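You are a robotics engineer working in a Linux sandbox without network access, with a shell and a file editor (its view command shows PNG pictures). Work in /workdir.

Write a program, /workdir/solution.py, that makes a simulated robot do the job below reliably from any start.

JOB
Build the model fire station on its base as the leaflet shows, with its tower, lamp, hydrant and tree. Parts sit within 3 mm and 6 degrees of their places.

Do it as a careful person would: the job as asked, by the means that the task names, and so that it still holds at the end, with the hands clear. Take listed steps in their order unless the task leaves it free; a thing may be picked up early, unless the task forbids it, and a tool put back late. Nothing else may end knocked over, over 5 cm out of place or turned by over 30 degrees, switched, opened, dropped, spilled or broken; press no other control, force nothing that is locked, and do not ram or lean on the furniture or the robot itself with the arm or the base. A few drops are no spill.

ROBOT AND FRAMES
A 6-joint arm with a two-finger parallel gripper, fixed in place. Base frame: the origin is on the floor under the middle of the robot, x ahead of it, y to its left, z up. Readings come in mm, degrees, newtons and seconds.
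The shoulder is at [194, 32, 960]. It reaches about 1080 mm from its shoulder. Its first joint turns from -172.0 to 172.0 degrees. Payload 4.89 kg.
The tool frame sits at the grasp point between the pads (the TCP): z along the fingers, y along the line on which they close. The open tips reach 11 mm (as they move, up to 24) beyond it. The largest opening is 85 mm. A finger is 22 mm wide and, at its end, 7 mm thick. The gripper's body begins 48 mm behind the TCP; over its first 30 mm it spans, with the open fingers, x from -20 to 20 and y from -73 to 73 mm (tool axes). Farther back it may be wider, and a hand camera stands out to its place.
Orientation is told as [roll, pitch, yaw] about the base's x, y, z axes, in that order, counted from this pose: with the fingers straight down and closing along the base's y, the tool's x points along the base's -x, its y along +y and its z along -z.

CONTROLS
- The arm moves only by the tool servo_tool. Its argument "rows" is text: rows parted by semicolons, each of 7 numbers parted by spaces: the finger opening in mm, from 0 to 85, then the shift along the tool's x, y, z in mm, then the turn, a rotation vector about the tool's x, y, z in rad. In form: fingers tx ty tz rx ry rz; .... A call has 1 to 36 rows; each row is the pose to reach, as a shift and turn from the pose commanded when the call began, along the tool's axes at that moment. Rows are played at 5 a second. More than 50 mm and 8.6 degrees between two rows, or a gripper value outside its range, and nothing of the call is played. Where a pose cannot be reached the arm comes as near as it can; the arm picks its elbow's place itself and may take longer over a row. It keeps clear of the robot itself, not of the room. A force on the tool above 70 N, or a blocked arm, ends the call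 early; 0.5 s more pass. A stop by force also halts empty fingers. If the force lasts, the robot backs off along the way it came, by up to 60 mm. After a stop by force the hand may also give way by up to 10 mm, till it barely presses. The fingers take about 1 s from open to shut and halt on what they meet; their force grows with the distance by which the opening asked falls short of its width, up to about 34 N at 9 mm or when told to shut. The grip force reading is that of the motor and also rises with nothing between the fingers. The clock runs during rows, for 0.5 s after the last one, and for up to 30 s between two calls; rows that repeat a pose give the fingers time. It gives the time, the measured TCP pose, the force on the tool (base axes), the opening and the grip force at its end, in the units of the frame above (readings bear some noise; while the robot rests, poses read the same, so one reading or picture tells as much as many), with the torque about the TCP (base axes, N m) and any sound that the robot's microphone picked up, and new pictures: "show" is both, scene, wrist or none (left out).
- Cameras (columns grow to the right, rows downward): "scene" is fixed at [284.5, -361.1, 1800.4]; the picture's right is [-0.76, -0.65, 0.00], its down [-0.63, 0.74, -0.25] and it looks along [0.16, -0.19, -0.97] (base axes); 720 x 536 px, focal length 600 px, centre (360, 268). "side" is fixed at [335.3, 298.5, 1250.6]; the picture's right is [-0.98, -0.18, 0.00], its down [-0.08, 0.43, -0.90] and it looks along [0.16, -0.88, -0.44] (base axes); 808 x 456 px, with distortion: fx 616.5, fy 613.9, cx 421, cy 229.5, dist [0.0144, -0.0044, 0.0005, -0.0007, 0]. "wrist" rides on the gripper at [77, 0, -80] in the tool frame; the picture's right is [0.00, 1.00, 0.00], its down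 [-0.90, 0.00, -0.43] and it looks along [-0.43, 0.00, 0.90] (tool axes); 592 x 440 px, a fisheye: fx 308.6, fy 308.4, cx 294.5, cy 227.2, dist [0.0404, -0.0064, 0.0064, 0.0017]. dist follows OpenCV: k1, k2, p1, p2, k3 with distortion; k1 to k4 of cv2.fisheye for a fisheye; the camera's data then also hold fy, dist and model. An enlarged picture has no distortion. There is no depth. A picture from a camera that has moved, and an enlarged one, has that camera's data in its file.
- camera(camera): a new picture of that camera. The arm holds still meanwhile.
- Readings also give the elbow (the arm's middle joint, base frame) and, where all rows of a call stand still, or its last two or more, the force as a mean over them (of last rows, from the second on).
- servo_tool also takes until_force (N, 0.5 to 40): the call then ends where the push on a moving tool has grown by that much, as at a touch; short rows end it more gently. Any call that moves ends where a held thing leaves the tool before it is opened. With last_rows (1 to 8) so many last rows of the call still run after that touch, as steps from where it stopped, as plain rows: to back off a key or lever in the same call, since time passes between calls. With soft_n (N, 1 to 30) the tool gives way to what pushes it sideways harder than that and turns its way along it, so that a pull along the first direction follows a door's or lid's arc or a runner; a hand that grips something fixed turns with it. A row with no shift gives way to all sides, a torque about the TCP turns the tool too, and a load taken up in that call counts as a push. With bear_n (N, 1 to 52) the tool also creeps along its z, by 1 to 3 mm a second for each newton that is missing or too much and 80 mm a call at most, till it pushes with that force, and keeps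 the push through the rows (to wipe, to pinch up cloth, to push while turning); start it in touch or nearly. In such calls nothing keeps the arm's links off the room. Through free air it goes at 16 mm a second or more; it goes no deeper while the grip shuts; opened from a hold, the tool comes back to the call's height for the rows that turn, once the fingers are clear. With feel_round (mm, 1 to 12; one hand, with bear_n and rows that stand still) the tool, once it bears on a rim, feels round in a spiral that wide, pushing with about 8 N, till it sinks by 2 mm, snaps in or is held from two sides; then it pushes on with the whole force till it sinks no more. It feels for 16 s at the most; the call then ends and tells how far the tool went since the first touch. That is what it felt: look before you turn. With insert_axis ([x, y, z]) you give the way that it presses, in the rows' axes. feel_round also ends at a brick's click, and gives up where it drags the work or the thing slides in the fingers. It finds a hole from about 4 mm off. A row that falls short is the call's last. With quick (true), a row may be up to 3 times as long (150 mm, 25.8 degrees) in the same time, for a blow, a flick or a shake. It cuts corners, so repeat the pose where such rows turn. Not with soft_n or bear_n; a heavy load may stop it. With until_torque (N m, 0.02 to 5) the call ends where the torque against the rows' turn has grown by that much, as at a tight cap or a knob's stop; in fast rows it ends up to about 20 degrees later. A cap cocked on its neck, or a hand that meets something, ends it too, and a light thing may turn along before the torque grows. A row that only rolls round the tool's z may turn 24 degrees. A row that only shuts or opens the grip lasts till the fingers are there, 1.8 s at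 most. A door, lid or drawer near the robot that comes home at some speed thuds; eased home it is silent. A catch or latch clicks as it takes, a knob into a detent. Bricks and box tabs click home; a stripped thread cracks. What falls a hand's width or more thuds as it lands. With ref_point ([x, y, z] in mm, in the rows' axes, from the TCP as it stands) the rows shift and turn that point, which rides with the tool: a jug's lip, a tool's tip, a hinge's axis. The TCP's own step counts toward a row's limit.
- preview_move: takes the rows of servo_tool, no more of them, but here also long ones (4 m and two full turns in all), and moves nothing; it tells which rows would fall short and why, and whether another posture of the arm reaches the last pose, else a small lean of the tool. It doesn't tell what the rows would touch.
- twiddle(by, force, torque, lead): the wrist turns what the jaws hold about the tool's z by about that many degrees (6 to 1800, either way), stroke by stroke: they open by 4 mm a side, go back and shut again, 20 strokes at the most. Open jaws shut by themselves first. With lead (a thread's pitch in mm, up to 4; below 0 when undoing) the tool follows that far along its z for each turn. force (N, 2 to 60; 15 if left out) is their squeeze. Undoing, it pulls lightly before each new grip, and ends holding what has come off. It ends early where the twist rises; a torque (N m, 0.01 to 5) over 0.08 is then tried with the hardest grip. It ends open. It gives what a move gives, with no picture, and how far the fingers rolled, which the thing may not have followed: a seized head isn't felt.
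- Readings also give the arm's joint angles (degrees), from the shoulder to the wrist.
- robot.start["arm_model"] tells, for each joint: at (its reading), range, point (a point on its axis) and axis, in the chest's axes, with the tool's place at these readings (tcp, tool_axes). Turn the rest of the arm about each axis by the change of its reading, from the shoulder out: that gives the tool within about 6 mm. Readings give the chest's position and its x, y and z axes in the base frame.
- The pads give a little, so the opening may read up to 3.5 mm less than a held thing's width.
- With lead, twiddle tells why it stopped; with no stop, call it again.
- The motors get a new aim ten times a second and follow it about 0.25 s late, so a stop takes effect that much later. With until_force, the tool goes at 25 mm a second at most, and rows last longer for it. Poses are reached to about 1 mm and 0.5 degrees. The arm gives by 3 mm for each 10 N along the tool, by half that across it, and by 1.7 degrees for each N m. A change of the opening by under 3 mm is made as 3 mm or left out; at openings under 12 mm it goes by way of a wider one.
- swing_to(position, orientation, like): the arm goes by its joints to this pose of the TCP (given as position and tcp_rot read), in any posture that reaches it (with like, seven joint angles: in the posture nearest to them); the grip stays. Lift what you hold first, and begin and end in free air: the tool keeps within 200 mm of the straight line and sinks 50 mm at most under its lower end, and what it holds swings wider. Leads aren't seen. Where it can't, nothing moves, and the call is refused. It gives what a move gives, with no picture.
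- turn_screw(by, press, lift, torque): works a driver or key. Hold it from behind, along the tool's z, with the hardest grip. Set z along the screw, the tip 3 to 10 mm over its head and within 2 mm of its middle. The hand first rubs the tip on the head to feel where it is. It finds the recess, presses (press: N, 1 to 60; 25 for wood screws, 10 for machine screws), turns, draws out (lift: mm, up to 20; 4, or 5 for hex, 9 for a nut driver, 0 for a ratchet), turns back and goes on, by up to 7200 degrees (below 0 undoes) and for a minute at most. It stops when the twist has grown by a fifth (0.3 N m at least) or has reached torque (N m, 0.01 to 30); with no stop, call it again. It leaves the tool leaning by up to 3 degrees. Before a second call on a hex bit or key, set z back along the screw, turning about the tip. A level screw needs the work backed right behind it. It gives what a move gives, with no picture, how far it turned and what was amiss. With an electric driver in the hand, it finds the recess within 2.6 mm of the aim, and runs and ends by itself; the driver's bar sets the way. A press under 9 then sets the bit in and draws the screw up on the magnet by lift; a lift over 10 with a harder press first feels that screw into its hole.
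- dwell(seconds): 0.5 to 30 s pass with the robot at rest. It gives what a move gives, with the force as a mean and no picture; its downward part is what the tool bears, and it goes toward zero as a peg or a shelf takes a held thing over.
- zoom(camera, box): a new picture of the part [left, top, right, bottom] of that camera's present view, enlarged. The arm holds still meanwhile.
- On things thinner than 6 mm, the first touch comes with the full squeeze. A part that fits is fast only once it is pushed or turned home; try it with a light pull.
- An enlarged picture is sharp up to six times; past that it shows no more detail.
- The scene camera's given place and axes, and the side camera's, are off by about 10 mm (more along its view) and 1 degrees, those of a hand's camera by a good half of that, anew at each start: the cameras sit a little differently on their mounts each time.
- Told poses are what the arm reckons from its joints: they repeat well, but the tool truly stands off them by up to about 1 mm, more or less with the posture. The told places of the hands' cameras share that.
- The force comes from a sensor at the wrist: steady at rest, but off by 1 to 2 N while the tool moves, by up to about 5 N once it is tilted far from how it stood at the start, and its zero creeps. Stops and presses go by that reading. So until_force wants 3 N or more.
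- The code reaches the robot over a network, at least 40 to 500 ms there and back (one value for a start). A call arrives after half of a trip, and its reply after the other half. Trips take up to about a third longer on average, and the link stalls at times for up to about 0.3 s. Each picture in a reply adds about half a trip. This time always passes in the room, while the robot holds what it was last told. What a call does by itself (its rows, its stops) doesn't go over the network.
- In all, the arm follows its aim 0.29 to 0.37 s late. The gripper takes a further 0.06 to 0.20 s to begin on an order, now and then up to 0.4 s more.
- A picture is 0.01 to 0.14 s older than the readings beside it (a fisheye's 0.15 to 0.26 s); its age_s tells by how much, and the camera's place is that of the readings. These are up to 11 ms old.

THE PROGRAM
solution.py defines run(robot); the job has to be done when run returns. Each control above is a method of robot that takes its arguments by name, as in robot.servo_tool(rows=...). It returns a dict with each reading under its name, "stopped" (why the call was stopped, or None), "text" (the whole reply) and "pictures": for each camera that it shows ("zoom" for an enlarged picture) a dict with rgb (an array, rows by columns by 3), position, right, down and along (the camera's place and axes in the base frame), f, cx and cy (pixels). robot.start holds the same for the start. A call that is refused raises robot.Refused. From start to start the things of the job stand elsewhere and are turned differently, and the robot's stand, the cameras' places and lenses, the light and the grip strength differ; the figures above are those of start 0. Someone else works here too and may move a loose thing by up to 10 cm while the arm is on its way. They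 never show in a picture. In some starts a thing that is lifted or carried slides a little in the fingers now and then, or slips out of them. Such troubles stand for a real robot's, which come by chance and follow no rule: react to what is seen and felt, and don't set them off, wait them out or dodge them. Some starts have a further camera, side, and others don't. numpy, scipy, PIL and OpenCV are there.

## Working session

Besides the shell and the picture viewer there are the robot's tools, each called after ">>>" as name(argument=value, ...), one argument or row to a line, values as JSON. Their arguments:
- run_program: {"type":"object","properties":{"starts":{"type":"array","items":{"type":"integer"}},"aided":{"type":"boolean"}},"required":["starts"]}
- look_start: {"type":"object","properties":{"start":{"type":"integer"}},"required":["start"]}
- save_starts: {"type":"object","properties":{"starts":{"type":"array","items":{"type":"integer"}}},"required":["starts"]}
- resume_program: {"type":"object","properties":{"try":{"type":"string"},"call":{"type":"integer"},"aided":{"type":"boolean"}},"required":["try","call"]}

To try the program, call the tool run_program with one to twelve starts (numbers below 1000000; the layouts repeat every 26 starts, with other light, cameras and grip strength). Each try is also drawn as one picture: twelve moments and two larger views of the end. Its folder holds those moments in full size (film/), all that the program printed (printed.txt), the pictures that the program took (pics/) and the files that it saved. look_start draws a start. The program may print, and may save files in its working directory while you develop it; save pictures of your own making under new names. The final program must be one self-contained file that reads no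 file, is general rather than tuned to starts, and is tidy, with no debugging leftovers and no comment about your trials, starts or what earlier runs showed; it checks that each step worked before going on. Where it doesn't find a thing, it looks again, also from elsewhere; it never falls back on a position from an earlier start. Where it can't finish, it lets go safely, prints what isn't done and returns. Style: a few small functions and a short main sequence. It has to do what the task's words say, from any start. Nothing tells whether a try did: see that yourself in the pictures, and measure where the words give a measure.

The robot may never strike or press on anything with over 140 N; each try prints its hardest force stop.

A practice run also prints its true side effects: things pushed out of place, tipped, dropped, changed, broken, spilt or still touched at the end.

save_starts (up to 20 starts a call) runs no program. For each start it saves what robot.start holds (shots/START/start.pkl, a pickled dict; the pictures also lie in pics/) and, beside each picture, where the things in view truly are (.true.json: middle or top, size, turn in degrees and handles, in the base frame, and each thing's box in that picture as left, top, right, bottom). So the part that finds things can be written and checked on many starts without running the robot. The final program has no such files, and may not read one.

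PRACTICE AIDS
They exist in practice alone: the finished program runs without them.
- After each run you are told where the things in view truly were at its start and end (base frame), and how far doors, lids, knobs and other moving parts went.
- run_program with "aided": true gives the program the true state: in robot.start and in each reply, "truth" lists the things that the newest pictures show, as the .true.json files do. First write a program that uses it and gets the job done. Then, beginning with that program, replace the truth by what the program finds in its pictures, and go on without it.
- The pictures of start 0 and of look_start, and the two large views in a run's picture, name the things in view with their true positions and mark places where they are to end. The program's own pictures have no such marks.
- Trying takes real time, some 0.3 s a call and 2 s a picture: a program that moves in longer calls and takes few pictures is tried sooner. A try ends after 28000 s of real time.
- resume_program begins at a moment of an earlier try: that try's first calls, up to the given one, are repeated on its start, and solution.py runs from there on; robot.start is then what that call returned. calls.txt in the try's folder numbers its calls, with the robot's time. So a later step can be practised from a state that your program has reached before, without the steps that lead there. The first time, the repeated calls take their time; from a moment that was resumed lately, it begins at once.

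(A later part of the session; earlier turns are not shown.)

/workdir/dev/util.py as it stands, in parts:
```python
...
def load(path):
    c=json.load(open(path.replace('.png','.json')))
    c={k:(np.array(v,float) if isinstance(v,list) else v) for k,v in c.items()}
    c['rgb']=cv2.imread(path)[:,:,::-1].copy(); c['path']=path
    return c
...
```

View /workdir/dev/v.png

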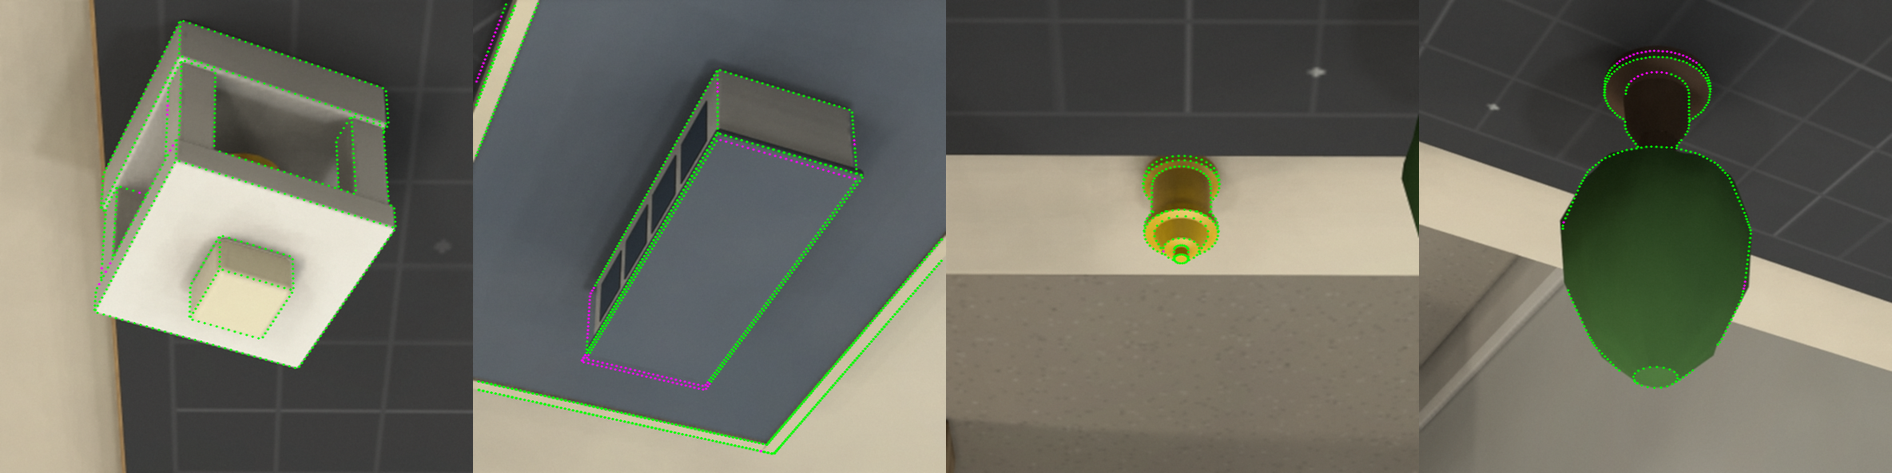

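```bash
cd /workdir; ls; ls dev src runs; cat src/a_geom.py
```

```text
dev
pics
runs
shots
solution.py
src
start0
dev:
an4.py
an5.py
ba.py
gb.pkl
geo.py
geo_base.py
geo_parts.py
he1.npy
he1b.npy
lib0.py
m0.png
m1.png
mont.py
rect.py
tab.py
util.py
v.png
v2.png

runs:
002_start1
004_start1
005_start1
006_start1
007_start1
008_start1
009_start1
010_start1
011_start1
012_start1

src:
a_geom.py
"""Builds the model fire station: each part is found by fitting its shape to pictures,
picked, measured again in the fingers, lined up over its place and eased home."""
import itertools

import cv2
import numpy as np
from scipy.spatial import ConvexHull
from scipy.spatial.transform import Rotation


class Trouble(Exception):
    """A step did not work out."""


# ---------------------------------------------------------------- poses (4 x 4, mm, degrees)

def pose(xyz=(0, 0, 0), roll=0, pitch=0, yaw=0):
    T = np.eye(4)
    T[:3, :3] = Rotation.from_euler("xyz", [roll, pitch, yaw], degrees=True).as_matrix()
    T[:3, 3] = xyz
    return T


def twist(x):
    """The pose for a shift and a rotation vector."""
    T = np.eye(4)
    T[:3, :3], T[:3, 3] = cv2.Rodrigues(np.array(x[3:6], float))[0], x[:3]
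    return T


def untwist(T):
    return np.r_[T[:3, 3], Rotation.from_matrix(T[:3, :3]).as_rotvec()]


def apply(T, points):
    return np.asarray(points) @ T[:3, :3].T + T[:3, 3]


def moved(T, shift):
    T = T.copy()
    T[:3, 3] += shift
    return T


def unit(v):
    return v / (np.linalg.norm(v, axis=-1, keepdims=True) + 1e-12)


def wrap(angle, period=360):
    return (angle + period / 2) % period - period / 2


def heading(T):
    return np.degrees(np.arctan2(T[1, 0], T[0, 0]))


def lean(T):
    return np.degrees(np.arccos(np.clip(T[2, 2], -1, 1)))


inv, norm = np.linalg.inv, np.linalg.norm
UP = np.array([0., 0., 1.])


# ---------------------------------------------------------------- shapes

def block(colour, size, heights, at=(0, 0), taper=1):
    """A box (or a tapering one) as a list of one convex solid."""
    return [(colour, np.array([[at[0] + i * k * size[0] / 2, at[1] + j * k * size[1] / 2, z]
                               for z, k in zip(heights, (1, taper)) for i in (-1, 1) for j in (-1, 1)]))]


def turned(colour, *profiles, at=(0, 0)):
    """One convex solid of revolution for each profile (radius, height, radius, height, ...)."""
    angles = np.arange(20) * np.pi / 10
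    return [(colour, np.array([[at[0] + r * np.cos(a), at[1] + r * np.sin(a), z]
                               for r, z in np.reshape(profile, (-1, 2)) for a in angles]))
            for profile in profiles]


class Shape:
    """A union of convex solids, with points along its edges and over its skin."""

    def __init__(self, solids, spacing=1.5):
        hulls = [ConvexHull(corners) for _, corners in solids]
        planes = [np.unique(h.equations.round(6), axis=0) for h in hulls]
        self.solids, self.planes = solids, np.vstack(planes)
        self.first = np.cumsum([0] + [len(p) for p in planes[:-1]])
        self.owner = np.repeat(np.arange(len(hulls)), [len(p) for p in planes])
        self.colours = np.array([colour for colour, _ in solids])
        self.corners = np.vstack([corners for _, corners in solids])
        self.low, self.high = self.corners.min(0), self.corners.max(0)
        self.middle = (self.low + self.high) / 2
        self.radius = norm(self.corners - self.middle, axis=1).max()
        self.edges = np.array([row for h in hulls for row in self.edge_points(h, spacing)]).transpose(1, 0, 2)

    @staticmethod
    def edge_points(hull, spacing):
        """Rows of (point, direction, normal of one face, normal of the other)."""
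        normals = hull.equations[:, :3]
        for face, side in np.argwhere(hull.neighbors > np.arange(len(normals))[:, None]):
            other = hull.neighbors[face, side]
            a, b = hull.points[np.delete(hull.simplices[face], side)]
            if normals[face] @ normals[other] < .9999 and norm(b - a) > .22:
                count = max(1, round(norm(b - a) / spacing))
                for k in range(count):
                    yield a + (b - a) * (k + .5) / count, unit(b - a), normals[face], normals[other]

    def cast(self, eye, rays):
        """How far each ray from the eye runs before it meets the shape, and the plane it meets."""
        slope = rays @ self.planes[:, :3].T + 1e-12
        reach = -(self.planes[:, :3] @ eye + self.planes[:, 3]) / slope
        enter = np.maximum.reduceat(np.where(slope < 0, reach, 0), self.first, axis=1)
        leave = np.minimum.reduceat(np.where(slope > 0, reach, 1e6), self.first, axis=1)
        depth = np.where(enter < leave, enter, 1e6)
        met = (reach == depth.min(1)[:, None]) & (self.owner == depth.argmin(1)[:, None])
        return depth.min(1), met.argmax(1)

    def outline(self, eye):
        """The edge points that show from the eye, their directions, and the colours left and right."""
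        point, along, one, two = self.edges
        facing = [((eye - point) * n).sum(1) > 0 for n in (one, two)]
        keep = (facing[0] != facing[1]) | (facing[0] & ((one * two).sum(1) < .8))
        point, along = point[keep], along[keep]
        aside = .12 * unit(np.cross(point - eye, along))
        (d1, p1), (d2, p2) = (self.cast(eye, unit(point + s * aside - eye)) for s in (-1, 1))
        c1, c2 = (np.where(d < 1e5, self.colours[self.owner[p]], "") for d, p in ((d1, p1), (d2, p2)))
        differs = (c1 != c2) | (abs(d1 - d2) > 3) | ((self.planes[p1, :3] * self.planes[p2, :3]).sum(1) < .8)
        keep = differs & (abs(np.minimum(d1, d2) - norm(point - eye, axis=1)) < 2.5)
        keep &= np.where(d1 < d2, c1, c2) != "dull"
        return point[keep], along[keep], c1[keep], c2[keep]
```

```bash
cd /workdir; cat dev/lib0.py dev/util.py dev/mont.py dev/tab.py dev/geo.py; cat dev/geo_base.py | head -80
```

```text
import numpy as np, cv2, pickle
from scipy.spatial.transform import Rotation as Rot
R0=np.diag([-1.,1.,-1.])
def rpy(r,p,y): return Rot.from_euler('xyz',[r,p,y],degrees=True).as_matrix()@R0
class Arm:
    def __init__(s,robot):
        s.r=robot; s.last=robot.start
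        s.p=np.array(robot.start['position'],float); s.R=rpy(*robot.start['tcp_rot']); s.g=85.
    def go(s,p=None,R=None,g=None,step=40.,hold=0,**kw):
        p=s.p if p is None else np.array(p,float); R=s.R if R is None else R
        if g is not None: s.g=g
        while True:
            d=s.R.T@(p-s.p); rv=Rot.from_matrix(s.R.T@R).as_rotvec()
            n=max(1,int(np.ceil(max(np.linalg.norm(d)/step,np.degrees(np.linalg.norm(rv))/8))))
            m=min(n,36-hold)
            fr=[(i+1)/n for i in range(m)]; fr+=[fr[-1]]*hold
            rows=';'.join('%.2f '%s.g+' '.join('%.5f'%v for v in np.r_[d*f,rv*f]) for f in fr)
            s.last=s.r.servo_tool(rows=rows,**kw)
            f=fr[-1]
            s.p=s.p+s.R@d*f; s.R=s.R@Rot.from_rotvec(rv*f).as_matrix()
            if s.last['stopped'] or m==n: return s.last
CAM=np.array([77.,0,-80]); ALONG=np.array([-.431,0,.9023])
def project(c,P):
    P=np.atleast_2d(np.array(P,float))-c['position']
    x,y,z=P@c['right'],P@c['down'],P@c['along']
    if c.get('model')=='fisheye':
        r=np.hypot(x,y)+1e-12; t=np.arctan2(r,z); k=c['dist']
        s=t*(1+k[0]*t**2+k[1]*t**4+k[2]*t**6+k[3]*t**8)/r
        a,b=x*s,y*s
    else: a,b=x/z,y/z
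    return np.c_[a*c['f']+c['cx'],b*c.get('fy',c['f'])+c['cy']]
def zoom_at(robot,cam,P,rad,name='wrist'):
    u,v=project(cam,P)[0]; h=rad/np.linalg.norm(np.array(P)-cam['position'])*cam['f']
    return robot.zoom(camera=name,box=[int(u-h),int(v-h),int(u+h),int(v+h)])
def view(a,P,dist,R,off=-8):
    d=R@Rot.from_euler('y',-off,degrees=True).apply(ALONG)
    return a.go(np.array(P)-d*dist-R@CAM,R,hold=2,show='wrist')
import json,glob,cv2,numpy as np,pickle,sys
from scipy.spatial.transform import Rotation as Rot
from mont import mont
def load(path):
    c=json.load(open(path.replace('.png','.json')))
    c={k:(np.array(v,float) if isinstance(v,list) else v) for k,v in c.items()}
    c['rgb']=cv2.imread(path)[:,:,::-1].copy(); c['path']=path
    return c
def camT(c):
    T=np.eye(4); T[:3,:3]=Rot.from_matrix(np.c_[c['right'],c['down'],c['along']]).as_matrix(); T[:3,3]=c['position']; return T
def se3(x):
    T=np.eye(4); T[:3,:3]=Rot.from_rotvec(x[3:6]).as_matrix(); T[:3,3]=x[:3]; return T
def proj(c,T,P):
    Q=(np.atleast_2d(P)-T[:3,3])@T[:3,:3]
    return Q[:,:2]/Q[:,2:]*c['f']+[c['cx'],c['cy']]
import sys
from PIL import Image
def mont(files,out,cols=2,scale=1.0):
    ims=[Image.open(f).convert('RGB') if isinstance(f,str) else Image.fromarray(f) for f in files]
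    if scale!=1: ims=[i.resize((int(i.width*scale),int(i.height*scale)),Image.LANCZOS) for i in ims]
    w=max(i.width for i in ims);h=max(i.height for i in ims)
    M=Image.new('RGB',(w*cols,h*((len(ims)+cols-1)//cols)))
    for k,i in enumerate(ims): M.paste(i,(k%cols*w,k//cols*h))
    M.save(out)
if __name__=='__main__':
    mont(sys.argv[4:],sys.argv[1],int(sys.argv[2]),float(sys.argv[3]))
import json,pickle,glob,numpy as np
def things(s):
    out={}
    for f in glob.glob(f'shots/{s}/pics/*.true.json'):
        for t in json.load(open(f))['things']:
            out[(t['name'],tuple(t['centre']))]=t
    return list(out.values())
if __name__=='__main__':
  for s in range(26):
    d=pickle.load(open(f'shots/{s}/start.pkl','rb'))
    T=things(s)
    b=[t for t in T if t['name']=='diorama base'][0]
    print('==',s,d['position'],d['tcp_rot'],d['chest position'],d['joint angles'],list(d['pictures']), 'scene',d['pictures']['scene']['position'], d['pictures']['scene']['f'],d['pictures']['scene']['rgb'].shape, d['pictures']['wrist']['f'],d['pictures']['wrist']['rgb'].shape)
    print('  base',b['centre'],b['yaw'],b['size'],b['foot_top_z'])
    a=np.radians(b['yaw']);R=np.array([[np.cos(a),np.sin(a)],[-np.sin(a),np.cos(a)]])
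    if s>=6:
      for t in sorted(T,key=lambda t:t['name']):
        p=R@(np.array(t['centre'][:2])-b['centre'][:2])
        print('   %-18s'%t['name'],p.round(),t['size'],(t['yaw']-b['yaw']+180)%360-180,t['tilt'],t['foot_top_z'], [k for k in t if k not in('name','centre','size','yaw','tilt','foot_top_z','box')])
import sys; sys.path.insert(0,'/workdir/src')
from a_geom import *
from util import load,camT,glob,pickle,mont
import time
OFF=-.5
class View:
    def __init__(s,c):
        s.told=camT(c); s.f=c['f']; s.c=np.array([c['cx'],c['cy']])+OFF; s.rgb=c['rgb']
        s.im=cv2.GaussianBlur(c['rgb'].astype(np.float32),(0,0),.9); s.tag=c.get('tag')
    def px(s,Q): return Q[...,:2]/Q[...,2:]*s.f+s.c
def samp(im,uv): 
    uv=uv.astype(np.float32); return cv2.remap(im,uv[...,0],uv[...,1],cv2.INTER_LINEAR,borderMode=cv2.BORDER_REPLICATE)
def match(shape,v,M,reach):
    """M: model->cam. returns model points, plane normals in the cam frame, weights"""
    P,A,c1,c2=shape.outline(inv(M)[:3,3])
    Q=apply(M,P); uv=v.px(Q); h,w=v.im.shape[:2]
    k=(Q[:,2]>20)&(uv>3).all(1)&(uv<[w-4,h-4]).all(1); P,A,Q,uv=P[k],A[k],Q[k],uv[k]
    if len(P)==0: return P,P,np.zeros(0),uv,uv
    t=unit(v.px(Q+.1*A@M[:3,:3].T)-uv); n=t[:,::-1]*[-1,1]
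    L=max(2.5,reach*v.f/np.median(Q[:,2])); s=np.arange(-np.ceil(L)-1,np.ceil(L)+1.1,.5)
    prof=sum(samp(v.im,uv[:,None]+s[:,None]*n[:,None]+o*t[:,None]) for o in(-1.5,0,1.5))/3
    g=norm(np.gradient(prof,.5,axis=1),axis=2)
    peak=(g[:,1:-1]>=g[:,:-2])&(g[:,1:-1]>g[:,2:])
    sc=peak*g[:,1:-1]/(g[:,1:-1]+8)*np.exp(-(s[1:-1]/L)**2)
    i=sc.argmax(1)+1; r=np.arange(len(i)); a,b,c=g[r,i-1],g[r,i],g[r,i+1]
    hit=uv+n*(s[i]+.25*np.clip((a-c)/(a-2*b+c-1e-6),-1,1))[:,None]
    N=unit(np.cross(np.c_[(hit-v.c)/v.f,np.ones(len(i))],np.c_[t,np.zeros(len(i))]))
    return P,N,(sc.max(1)>0)*(b>2)*b/(b+8),uv,hit
def jac(P,N,M):
    Nm=N@M[:3,:3]; return (apply(M,P)*N).sum(1),np.c_[Nm,np.cross(P,Nm)]
def fit(shape,views,T,X,reaches=(3,2,1,.6,.6),prior=(1e3,)*3+(1e3,)*3):
    T0=T.copy()
    for reach in reaches:
        ms=[match(shape,v,inv(v.told@X)@T,reach) for v in views]
        for it in range(4):
            H=np.diag(1/np.array(prior)**2.); g=H@untwist(inv(T0)@T)
            for v,(P,N,w,_,_) in zip(views,ms):
                r,J=jac(P,N,inv(v.told@X)@T); w=w/(1+(r/(.3*reach))**2)**2
                H+=J.T*w@J; g+=J.T*w@r
            T=T@twist(-np.linalg.solve(H,g))
    return T,ms
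def draw(shape,v,M,scale=1):
    P,N,w,uv,hit=match(shape,v,M,.6); im=cv2.resize(v.rgb,None,fx=scale,fy=scale,interpolation=cv2.INTER_CUBIC)
    for p,ww in zip(uv,w): cv2.circle(im,tuple(np.round(((p+.5)*scale-.5)*16).astype(int)),14,(0,255,0) if ww>0 else (255,0,255),-1,cv2.LINE_AA,4)
    return im
def geofit(build,p,groups,X,fixed=(),rounds=(2,1.2,.8,.6,.5,.5),prior=(1e3,)*6,spacing=1.5):
    """groups: list of [T,views]; fits the parameters p (dict) and one pose per group"""
    from scipy.spatial import cKDTree
    names=[k for k in p if k not in fixed]; T0=[g[0].copy() for g in groups]
    for reach in rounds:
        sol=build(p); sh=Shape(sol,spacing); V=np.vstack([c for _,c in sol])
        dV=np.array([(np.vstack([c for _,c in build({**p,k:p[k]+.01})])-V)/.01 for k in names])
        pts=[];dP=[];o=0
        for _,c in sol:
            h=ConvexHull(c); nr=h.equations[:,:3]
            for face,side in np.argwhere(h.neighbors>np.arange(len(nr))[:,None]):
                i,j=np.delete(h.simplices[face],side); a,b=c[i],c[j]
                if nr[face]@nr[h.neighbors[face,side]]<.9999 and norm(b-a)>.22:
                    n=max(1,round(norm(b-a)/spacing))
                    for k in range(n):
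                        f=(k+.5)/n; pts.append(a+(b-a)*f); dP.append(dV[:,o+i]*(1-f)+dV[:,o+j]*f)
            o+=len(c)
        tree=cKDTree(pts); dP=np.array(dP)
        ms=[[match(sh,v,inv(v.told@X)@T,reach) for v in vs] for T,vs in groups]
        n=len(names); dp=np.zeros(n)
        for it in range(4):
            H=np.eye(n+6*len(groups))*.05; g=np.zeros(len(H)); g[:n]=.05*dp; R=[]
            for gi,(T,vs) in enumerate(groups):
                idx=np.r_[:n,n+6*gi:n+6*gi+6]; pr=np.diag(1/np.array(prior)**2.)
                H[np.ix_(idx[n:],idx[n:])]+=pr; g[idx[n:]]+=pr@untwist(inv(T0[gi])@T)
                for v,(P,N,w,_,_) in zip(vs,ms[gi]):
                    if not len(P): continue
                    D=dP[tree.query(P)[1]]; M=inv(v.told@X)@T
                    r,J=jac(P+np.einsum('pkc,k->pc',D,dp),N,M); R.append(r[w>0]); w=w/(1+(r/(.3*reach))**2)**2*(v.f/1000)
                    J=np.c_[np.einsum('pkc,pc->pk',D,J[:,:3]),J]
                    H[np.ix_(idx,idx)]+=J.T*w@J; g[idx]+=J.T*w@r
            d=-np.linalg.solve(H,g); dp+=d[:n]
            for gi,gr in enumerate(groups): gr[0]=gr[0]@twist(d[n+6*gi:n+6*gi+6])
        for k,x in zip(names,dp): p[k]+=x
    sd=np.sqrt(np.diag(inv(H))[:n])*.15
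    print('median |r| %.3f'%np.median(abs(np.concatenate(R))),' '.join('%s=%.2f%s'%(k,p[k],'?' if s>.2 else '') for k,s in zip(names,sd)))
    return Shape(build(p),spacing)
from geo import *
from types import SimpleNamespace as NS
Z=[View(load(p)) for p in sorted(glob.glob('../runs/006_start1/pics/*zoom.png'))]
L=[View(c) for c in pickle.load(open('../runs/009_start1/s2.pkl','rb'))]
X=twist(np.load('he1.npy'))
p=dict(z=18.,px=253.,py=160.,l0=66.3,l1=123.,l2=-76.7,l3=-12.3,rw=52.5,r0=-78.5,r1=-23.,yw=2.2,y0=-75.,y1=-28.,cx=-35.3,hx=70.5,fy=-15.,by=62.6,core=13.2,fl=3.,fd=5.,top=102.5,mid=70.,mw=13.2,
 sx=93.7,sy=42.6,sw=13.,sh=25.,pr=3.,ph=106.5,pt=1.3,pe=109.5,tx=97.,ty=-44.5,tr=4.,th=23.5,tt=2.4,te=26.,hx_=44.5,hy=-62.,hr=2.,hh=22.,ht=.9,he=24.,lx=-113.3,ly=-61.,lr=3.,lh=23.5,lt=1.3,le=26.,dz=.1,dz2=.2)
def build(p):
    q=NS(**p); z=q.z
    S=block('dull',(256,164),(0,z-.3))+block('paving',(q.px,q.py),(z-.3,z))+block('green',(q.l1-q.l0,q.l3-q.l2),(z-.2,z+q.dz),((q.l0+q.l1)/2,(q.l2+q.l3)/2))
    for s in(-1,1):
        S+=block('road',(q.rw,q.r1-q.r0),(z-.2,z+q.dz),(q.cx+s*q.hx/2,(q.r0+q.r1)/2))+block('yellow',(q.yw,q.y1-q.y0),(z-.1,z+q.dz2),(q.cx+s*q.hx/2,(q.y0+q.y1)/2))
    def post(x,y,top,dirs,w):
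        S=block('cream',(w,q.core),(z,top),(x,y))
        for dx,dy in dirs:
            for s in(-1,1):
                a=(w+q.fd)/2; b=s*(q.core-q.fl)/2
                S+=block('cream',(q.fd,q.fl) if dx else (q.fl,q.fd),(z,top),(x+dx*a+abs(dy)*b,y+dy*a+abs(dx)*b))
        return S
    for s in(-1,1):
        S+=post(q.cx+s*q.hx,q.fy,q.top,[(-s,0),(0,1)],q.core)+post(q.cx+s*q.hx,q.by,q.top,[(-s,0),(0,-1)],q.core)
    S+=post(q.cx,q.fy,q.mid,[(1,0),(-1,0)],q.mw)+block('cream',(q.sw,q.sw),(z,q.sh),(q.sx,q.sy))
    for at in((q.cx-q.hx,q.fy),(q.cx+q.hx,q.by)): S+=turned('cream',(q.pr,q.top,q.pr,q.ph,q.pt,q.pe),at=at)
    S+=turned('cream',(q.tr,z,q.tr,q.th,q.tt,q.te),at=(q.tx,q.ty))+turned('cream',(q.hr,z,q.hr,q.hh,q.ht,q.he),at=(q.hx_,q.hy))+turned('cream',(q.lr,z,q.lr,q.lh,q.lt,q.le),at=(q.lx,q.ly))
    return S
TB=pose([547,-497,749],yaw=-90)
t=time.time(); sh=Shape(build(p),2.); print(time.time()-t,sh.edges.shape,sh.planes.shape)
G=[[v] for v in Z[:9]]+[L[0:5],L[5:10],L[10:15],L[15:20],L[20:23],L[23:26]]
pr=(5,5,5,.001,.001,.001)
groups=[[fit(sh,vs,TB,X,(2.5,1.5,.8),pr)[0],vs] for vs in G]; print(time.time()-t)
sh=geofit(build,p,groups,X,fixed=('z','dz','dz2'),rounds=(1.5,1,.7,.5,.5),prior=pr,spacing=2.)
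for T,vs in groups: d=untwist(inv(TB)@T); print(d[:3].round(2),np.degrees(d[3:]).round(2))
mont([draw(sh,v,inv(v.told@X)@T)[96:496,96:496] for T,vs in (groups[9],groups[13],groups[14]) for v in vs][:9],'v.png',5,1)
from scipy.optimize import least_squares
pickle.dump((p,[g[0] for g in groups]),open('gb.pkl','wb'))
ms=[[(v,)+match(sh,v,inv(v.told@X)@T,.5) for v in vs] for T,vs in groups]
def res(x,per=False):
    out=[]
    for m in ms:
        o=[]
        for v,P,N,w,_,_ in m:
            Q=apply(inv(v.told@twist(x[:6]))@TB@twist(x[6:12]),P)
            if len(x)>12: r2=((Q[:,:2]/Q[:,2:])**2).sum(1,keepdims=True); Q[:,:2]*=1+x[12]+x[13]*r2
            o.append(((Q*N).sum(1)*np.sqrt(w))[w>.3])
        o=np.concatenate(o); out.append(o if per else o*np.sqrt(1000/len(o)))
    return out if per else np.concatenate(out)
for n in (12,14):
    x=least_squares(res,np.r_[untwist(X),np.zeros(n-6)],x_scale='jac').x
    print(x[:3].round(2),np.degrees(x[3:6]).round(3),x[6:9].round(2),np.degrees(x[9:12]).round(3),x[12:],[round(float(np.median(abs(o))),2) for o in res(x,True)])
    if n==12: np.save('he1b.npy',x[:6])
```

View /workdir/start0/pics/000_scene.png

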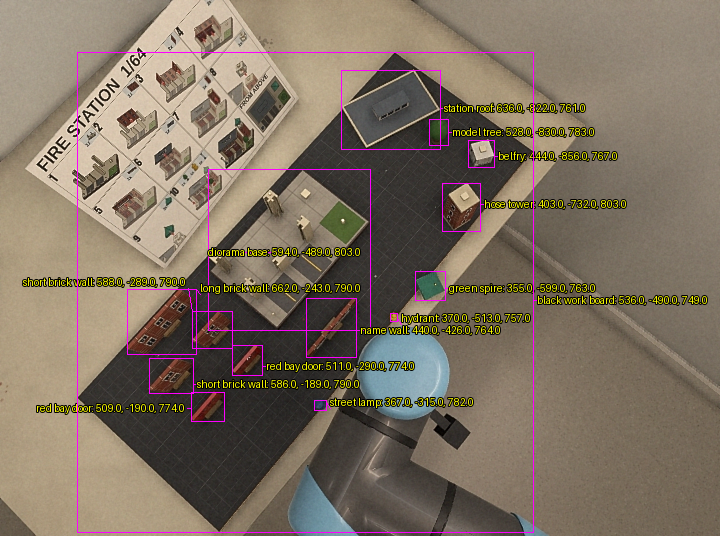

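```bash
cd /workdir; ls runs/006_start1/pics | head -80; cat dev/geo_parts.py; cat solution.py | head -60; python3 -c "
import pickle
d=pickle.load(open('shots/1/start.pkl','rb'))
for k,v in d.items():
    if k!='pictures': print(k,v)
for k,v in d['pictures'].items(): print(k,{a:b for a,b in v.items() if a!='rgb'})
"
```

```text
000_scene.json
000_scene.png
000_side.json
000_side.png
000_wrist.json
000_wrist.png
001_wrist.json
001_wrist.png
002_zoom.json
002_zoom.png
003_wrist.json
003_wrist.png
004_zoom.json
004_zoom.png
006_wrist.json
006_wrist.png
007_zoom.json
007_zoom.png
008_wrist.json
008_wrist.png
010_zoom.json
010_zoom.png
011_wrist.json
011_wrist.png
012_zoom.json
012_zoom.png
013_wrist.json
013_wrist.png
015_zoom.json
015_zoom.png
016_wrist.json
016_wrist.png
017_zoom.json
017_zoom.png
018_wrist.json
018_wrist.png
020_zoom.json
020_zoom.png
021_wrist.json
021_wrist.png
022_zoom.json
022_zoom.png
023_wrist.json
023_wrist.png
025_zoom.json
025_zoom.png
026_wrist.json
026_wrist.png
028_zoom.json
028_zoom.png
029_wrist.json
029_wrist.png
031_zoom.json
031_zoom.png
032_wrist.json
032_wrist.png
034_zoom.json
034_zoom.png
035_wrist.json
035_wrist.png
037_zoom.json
037_zoom.png
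038_wrist.json
038_wrist.png
040_zoom.json
040_zoom.png
041_wrist.json
041_wrist.png
043_zoom.json
043_zoom.png
044_wrist.json
044_wrist.png
046_zoom.json
046_zoom.png
047_wrist.json
047_wrist.png
048_zoom.json
048_zoom.png
049_wrist.json
049_wrist.png
from geo import *
from types import SimpleNamespace as NS
Z=[View(load(p)) for p in sorted(glob.glob('../runs/006_start1/pics/*zoom.png'))]
L=[View(c) for c in pickle.load(open('../runs/009_start1/s2.pkl','rb'))]
X=twist(np.load('he1b.npy'))
V=dict(zip('long short door name tower lamp hyd tree spire belfry roof'.split(),[Z[9+2*i:11+2*i] for i in range(11)])); V['lamp'].append(L[26])
S3=[View(c) for c in pickle.load(open('../runs/010_start1/s3.pkl','rb'))]; V['roof']+=S3[5:9]; V['tree']+=[S3[9]]; V['hyd']+=[S3[10]]
wall=lambda p: block('brick',(p['l'],p['t']),(0,p['h']))
def tower(p):
    q=NS(**p); return block('cream',(q.w,q.w),(0,q.a))+block('brick',(q.w,q.w),(q.a,q.b))+block('cream',(q.w,q.w),(q.b,q.c))+block('cream',(q.p,q.p),(q.c,q.d))
def belfry(p):
    q=NS(**p); S=block('white',(q.w,q.w),(0,q.a))+block('white',(q.w2,q.w2),(q.b,q.c))+block('cream',(q.p,q.p),(q.c,q.d))
    for i in(-1,1):
        for j in(-1,1): S+=block('white',(q.cw,q.cw),(q.a,q.b),(i*q.co,j*q.co))
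    return S
def spire(p):
    q=NS(**p); return block('teal',(q.w,q.w),(0,q.a))+block('teal',(q.w2,q.w2),(q.a,q.b),taper=.04)+turned('brass',(.8,q.b,q.r,q.c,.4,q.d))
def roof(p):
    q=NS(**p); S=block('slate',(q.l,q.w),(0,q.a))+block('paving',(q.cl,q.cw),(q.a,q.b))+block('slate',(q.tl,q.tw),(q.b,q.c))
    for k in(-1,1): S+=block('cream',(q.l,q.rw),(q.a,q.rh),(0,k*(q.w-q.rw)/2))+block('cream',(q.rw,q.w),(q.a,q.rh),(k*(q.l-q.rw)/2,0))
    return S
def lamp(p):
    q=NS(**p); return turned('blue',(q.r0,0,q.r0,q.z0),(q.r1,q.z0,q.r1,q.z1,q.r2,q.z2),(q.r2,q.z2,q.r3,q.z3),(q.r5,q.z5,q.r5,q.z6,.5,q.z7))+turned('cream',(q.r3+.5,q.z3,q.r4,q.z4,q.r4,q.z5))
def hyd(p):
    q=NS(**p); return turned('yellow',(q.r0,0,q.r0,q.z0),(q.r1,q.z0,q.r1,q.z1),(q.r2,q.z1,q.r2,q.z2),(q.r3,q.z2,q.r4,q.z3),(q.r5,q.z3,q.r5,q.z4))
def tree(p):
    q=NS(**p); return turned('brown',(q.r0,0,q.r0,q.z0),(q.r1,q.z0,q.r1,q.z1,3.5,q.z2),(3.5,q.z2,3.5,24))+turned('green',(q.g,23,q.a,28,q.b,38,q.c,50,q.d,60,q.e,66,q.f,q.h))
J={'long':(wall,dict(l=126.,t=6.,h=84.),[619,-252,748],-90),'short':(wall,dict(l=63.,t=6.,h=84.),[544,-197,748],-90),'door':(wall,dict(l=56.,t=6.,h=52.),[467,-197,748],-90),'name':(wall,dict(l=126.,t=6.,h=32.),[394,-432,748],-90),
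'tower':(tower,dict(w=38.,a=8.,b=95.5,c=104.,p=12.,d=111.),[328,-530,748],-176),
'belfry':(belfry,dict(w=34.,w2=34.,a=8.,b=25.,c=30.3,p=11.6,d=37.,cw=5.,co=13.5),[342,-825,748],-22),
'spire':(spire,dict(w=40.,w2=38.,a=8.,b=34.,r=1.8,c=36.5,d=40.5),[454,-688,748],-132),
'roof':(roof,dict(l=162.,w=99.,a=8.,rw=3.5,rh=10.5,cl=68.,cw=26.,b=26.,tl=70.,tw=28.,c=27.),[644,-822,748],118),
'lamp':(lamp,dict(r0=8.5,z0=3.,r1=5.5,z1=11.,r2=2.2,z2=15.,r3=1.8,z3=50.,r4=5.5,z4=53.,z5=63.,r5=6.3,z6=64.,z7=68.),[364,-277,748],0),
'hyd':(hyd,dict(r0=6.5,z0=2.,r1=5.4,z1=11.,r2=6.4,z2=12.5,r3=4.8,r4=3.,z3=16.,r5=1.4,z4=18.),[306,-596,740],0),
'tree':(tree,dict(r0=11.,z0=2.7,z1=12.,z2=16.,r1=6.8,g=8.,a=14.,b=17.5,c=16.5,d=12.5,e=8.,f=3.8,h=70.),[364,-643,748],0)}
ims=[]
for n,(b,p,at,yaw) in list(J.items())[4:]:
    pr=(3,3,.05,.001,.001,.05 if n not in('lamp','hyd','tree') else .001)
    T,_=fit(Shape(b(p),1.),V[n],pose(at,yaw=yaw),X,(2,1.5),pr)
    groups=[[T.copy(),[v]] for v in V[n]]; print(n,end=' ')
    sh=geofit(b,p,groups,X,prior=(.5,.5,.05,.001,.001,pr[5]),spacing=1.,rounds=(.8,.6,.5,.4,.4) if n=='hyd' else (1.5,1.2,.8,.6,.5,.5))
    print('    ',[(g[0][:3,3]-at).round(1) for g in groups])
    if n not in('long','short','door','name'): ims+=[draw(sh,vs[0],inv(vs[0].told@X)@T) for T,vs in groups][{'roof':3,'tree':2,'hyd':2}.get(n,0):][:1 if n in('roof','tree','hyd','belfry') else 0]
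mont(ims,'v.png',4,.8)
import numpy as np, cv2, pickle
from scipy.spatial.transform import Rotation as Rot
R0=np.diag([-1.,1.,-1.])
def rpy(r,p,y): return Rot.from_euler('xyz',[r,p,y],degrees=True).as_matrix()@R0
class Arm:
    def __init__(s,robot):
        s.r=robot; s.last=robot.start
        s.p=np.array(robot.start['position'],float); s.R=rpy(*robot.start['tcp_rot']); s.g=85.
    def go(s,p=None,R=None,g=None,step=40.,hold=0,**kw):
        p=s.p if p is None else np.array(p,float); R=s.R if R is None else R
        if g is not None: s.g=g
        while True:
            d=s.R.T@(p-s.p); rv=Rot.from_matrix(s.R.T@R).as_rotvec()
            n=max(1,int(np.ceil(max(np.linalg.norm(d)/step,np.degrees(np.linalg.norm(rv))/8))))
            m=min(n,36-hold)
            fr=[(i+1)/n for i in range(m)]; fr+=[fr[-1]]*hold
            rows=';'.join('%.2f '%s.g+' '.join('%.5f'%v for v in np.r_[d*f,rv*f]) for f in fr)
            s.last=s.r.servo_tool(rows=rows,**kw)
            f=fr[-1]
            s.p=s.p+s.R@d*f; s.R=s.R@Rot.from_rotvec(rv*f).as_matrix()
            if s.last['stopped'] or m==n: return s.last
CAM=np.array([77.,0,-80]); ALONG=np.array([-.431,0,.9023])
def project(c,P):
    P=np.atleast_2d(np.array(P,float))-c['position']
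    x,y,z=P@c['right'],P@c['down'],P@c['along']
    if c.get('model')=='fisheye':
        r=np.hypot(x,y)+1e-12; t=np.arctan2(r,z); k=c['dist']
        s=t*(1+k[0]*t**2+k[1]*t**4+k[2]*t**6+k[3]*t**8)/r
        a,b=x*s,y*s
    else: a,b=x/z,y/z
    return np.c_[a*c['f']+c['cx'],b*c.get('fy',c['f'])+c['cy']]
def zoom_at(robot,cam,P,rad,name='wrist'):
    u,v=project(cam,P)[0]; h=rad/np.linalg.norm(np.array(P)-cam['position'])*cam['f']
    return robot.zoom(camera=name,box=[int(u-h),int(v-h),int(u+h),int(v+h)])
def view(a,P,dist,R,off=-8):
    d=R@Rot.from_euler('y',-off,degrees=True).apply(ALONG)
    return a.go(np.array(P)-d*dist-R@CAM,R,hold=2,show='wrist')
def run(robot):
    a=Arm(robot); out=[]
    def path(tag,poses,**kw):
        rows=';'.join('85 '+' '.join('%.6f'%v for v in np.r_[a.R.T@(p-a.p),Rot.from_matrix(a.R.T@R).as_rotvec()]) for p,R in poses)
        r=robot.servo_tool(rows=rows,show='wrist',**kw); a.p,a.R=poses[-1]; c=dict(r['pictures']['wrist']); del c['rgb']
        out.append((tag,a.p.copy(),a.R.copy(),c,r['position'],r['tcp_rot'],r['joint angles'],r['clock']))
    a.go([560,-450,950],rpy(0,0,-90))
    rng=np.random.default_rng(1); j=np.radians(-53.4); e=np.array([np.cos(j),np.sin(j),0]); n=np.array([-np.sin(j),np.cos(j),0]); d=e+n+[0,0,1]
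    for k,(mm,deg) in enumerate([(3,1.5)]*7+[(1.5,.75)]*6+[(5,2.5)]*5):
        p=np.array([560,-450,950])+rng.normal(0,.7,3); R=rpy(*(rng.normal(0,.3,3)+[0,0,-90]))
        path('w%g'%mm,[(p+mm*d,Rot.from_rotvec(np.radians(deg)*d).as_matrix()@R)]*2+[(p,R)]*2)
        if k%6==5:
            path('dn',[(p-[0,0,i],R) for i in (2,4,6,8,10,10)],until_force=5)
    for k in range(5):
        p=np.array([560,-450,950])+rng.normal(0,.7,3); R=rpy(*(rng.normal(0,.3,3)+[0,-25,-20]))
        if k==0: a.go(p,R)
        path('tilt',[(p+3*d,Rot.from_rotvec(np.radians(1.5)*d).as_matrix()@R)]*2+[(p,R)]*2)
    c=dict(robot.start['pictures']['wrist']); del c['rgb']
    pickle.dump((out,c,robot.start['position'],robot.start['tcp_rot']),open('s4.pkl','wb'))
stopped None
text clock: 0.0
position: [473.4, -385.0, 1099.3]
tcp_rot: [0.1, 0.0, 0.0]
ft_force: [0.0, 0.0, 0.0]
ft_torque: [0.0, 0.0, 0.0]
grip_width: 85.2
grasp_force: 0.1
joint angles: [-56.7, 8.0, 0.0, 87.8, 95.7, 90.0, -56.7]
elbow: [97.9, -46.0, 1381.0]
chest position: [-0.1, 0.1, 960.1]
chest axes: [[1.0, 0.0004, 0.0], [-0.0004, 1.0, 0.0], [0.0, 0.0, 1.0]]
clock 0.0
position [473.4, -385.0, 1099.3]
tcp_rot [0.1, 0.0, 0.0]
ft_force [0.0, 0.0, 0.0]
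ft_torque [0.0, 0.0, 0.0]
grip_width 85.2
grasp_force 0.1
joint angles [-56.7, 8.0, 0.0, 87.8, 95.7, 90.0, -56.7]
elbow [97.9, -46.0, 1381.0]
chest position [-0.1, 0.1, 960.1]
chest axes [[1.0, 0.0004, 0.0], [-0.0004, 1.0, 0.0], [0.0, 0.0, 1.0]]
arm_model {'at': [-56.71, 8.0, 0.0, 87.77, 95.7, 89.98, -56.7], 'range': [[-170.0, 170.0], [-95.0, 112.0], [0.0, 0.0], [2.0, 164.0], [-66.0, 273.0], [-170.0, 170.0], [-175.0, 175.0]], 'point': [[60.0, 0.0, 0.0], [175.4, 75.7, 0.0], [175.4, 75.7, 0.0], [98.3, -45.6, 420.9], [312.4, -371.6, 381.5], [418.5, -301.9, 381.5], [473.4, -385.4, 281.4]], 'axis': [[0.0, 0.0, 1.0], [0.8359, 0.5489, 0.0], [0.0, 0.0, 0.0], [0.8359, 0.5489, 0.0], [-0.8359, -0.5489, 0.0], [-0.5489, 0.8359, 0.001], [-0.0002, 0.0011, -1.0]], 'slides': [False, False, False, False, False, False, False], 'tcp': [473.4, -385.2, 139.3], 'tool_axes': [[-1.0, 0.0001, 0.0002], [0.0001, 1.0, 0.0011], [-0.0002, 0.0011, -1.0]]}
scene {'position': array([ 224.4, -712.5, 1849.4]), 'right': array([ 0.419, -0.908,  0.   ]), 'down': array([-0.8884, -0.41  , -0.2063]), 'along': array([ 0.1873,  0.0864, -0.9785]), 'f': 523.0, 'cx': 360.0, 'cy': 268.0, 'age_s': 0.015}
wrist {'position': array([ 396.9, -385.1, 1178.5]), 'right': array([-3.0e-04,  1.0e+00,  1.2e-03]), 'down': array([ 9.025e-01, -2.000e-04,  4.307e-01]), 'along': array([ 0.4307,  0.0012, -0.9025]), 'f': 308.6, 'cx': 294.5, 'cy': 227.2, 'fy': 308.4, 'dist': array([ 0.0404, -0.0064,  0.0064,  0.0017]), 'model': 'fisheye', 'age_s': 0.191}
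side {'position': array([ 216.3,  352.2, 1196.9]), 'right': array([-0.9349, -0.3549,  0.    ]), 'down': array([-0.1281,  0.3374, -0.9326]), 'along': array([ 0.331 , -0.8719, -0.3609]), 'f': 626.8, 'cx': 421.0, 'cy': 229.5, 'fy': 624.2, 'dist': array([ 0.0144, -0.0044,  0.0005, -0.0007,  0.    ]), 'model': 'radial', 'age_s': 0.014}
```

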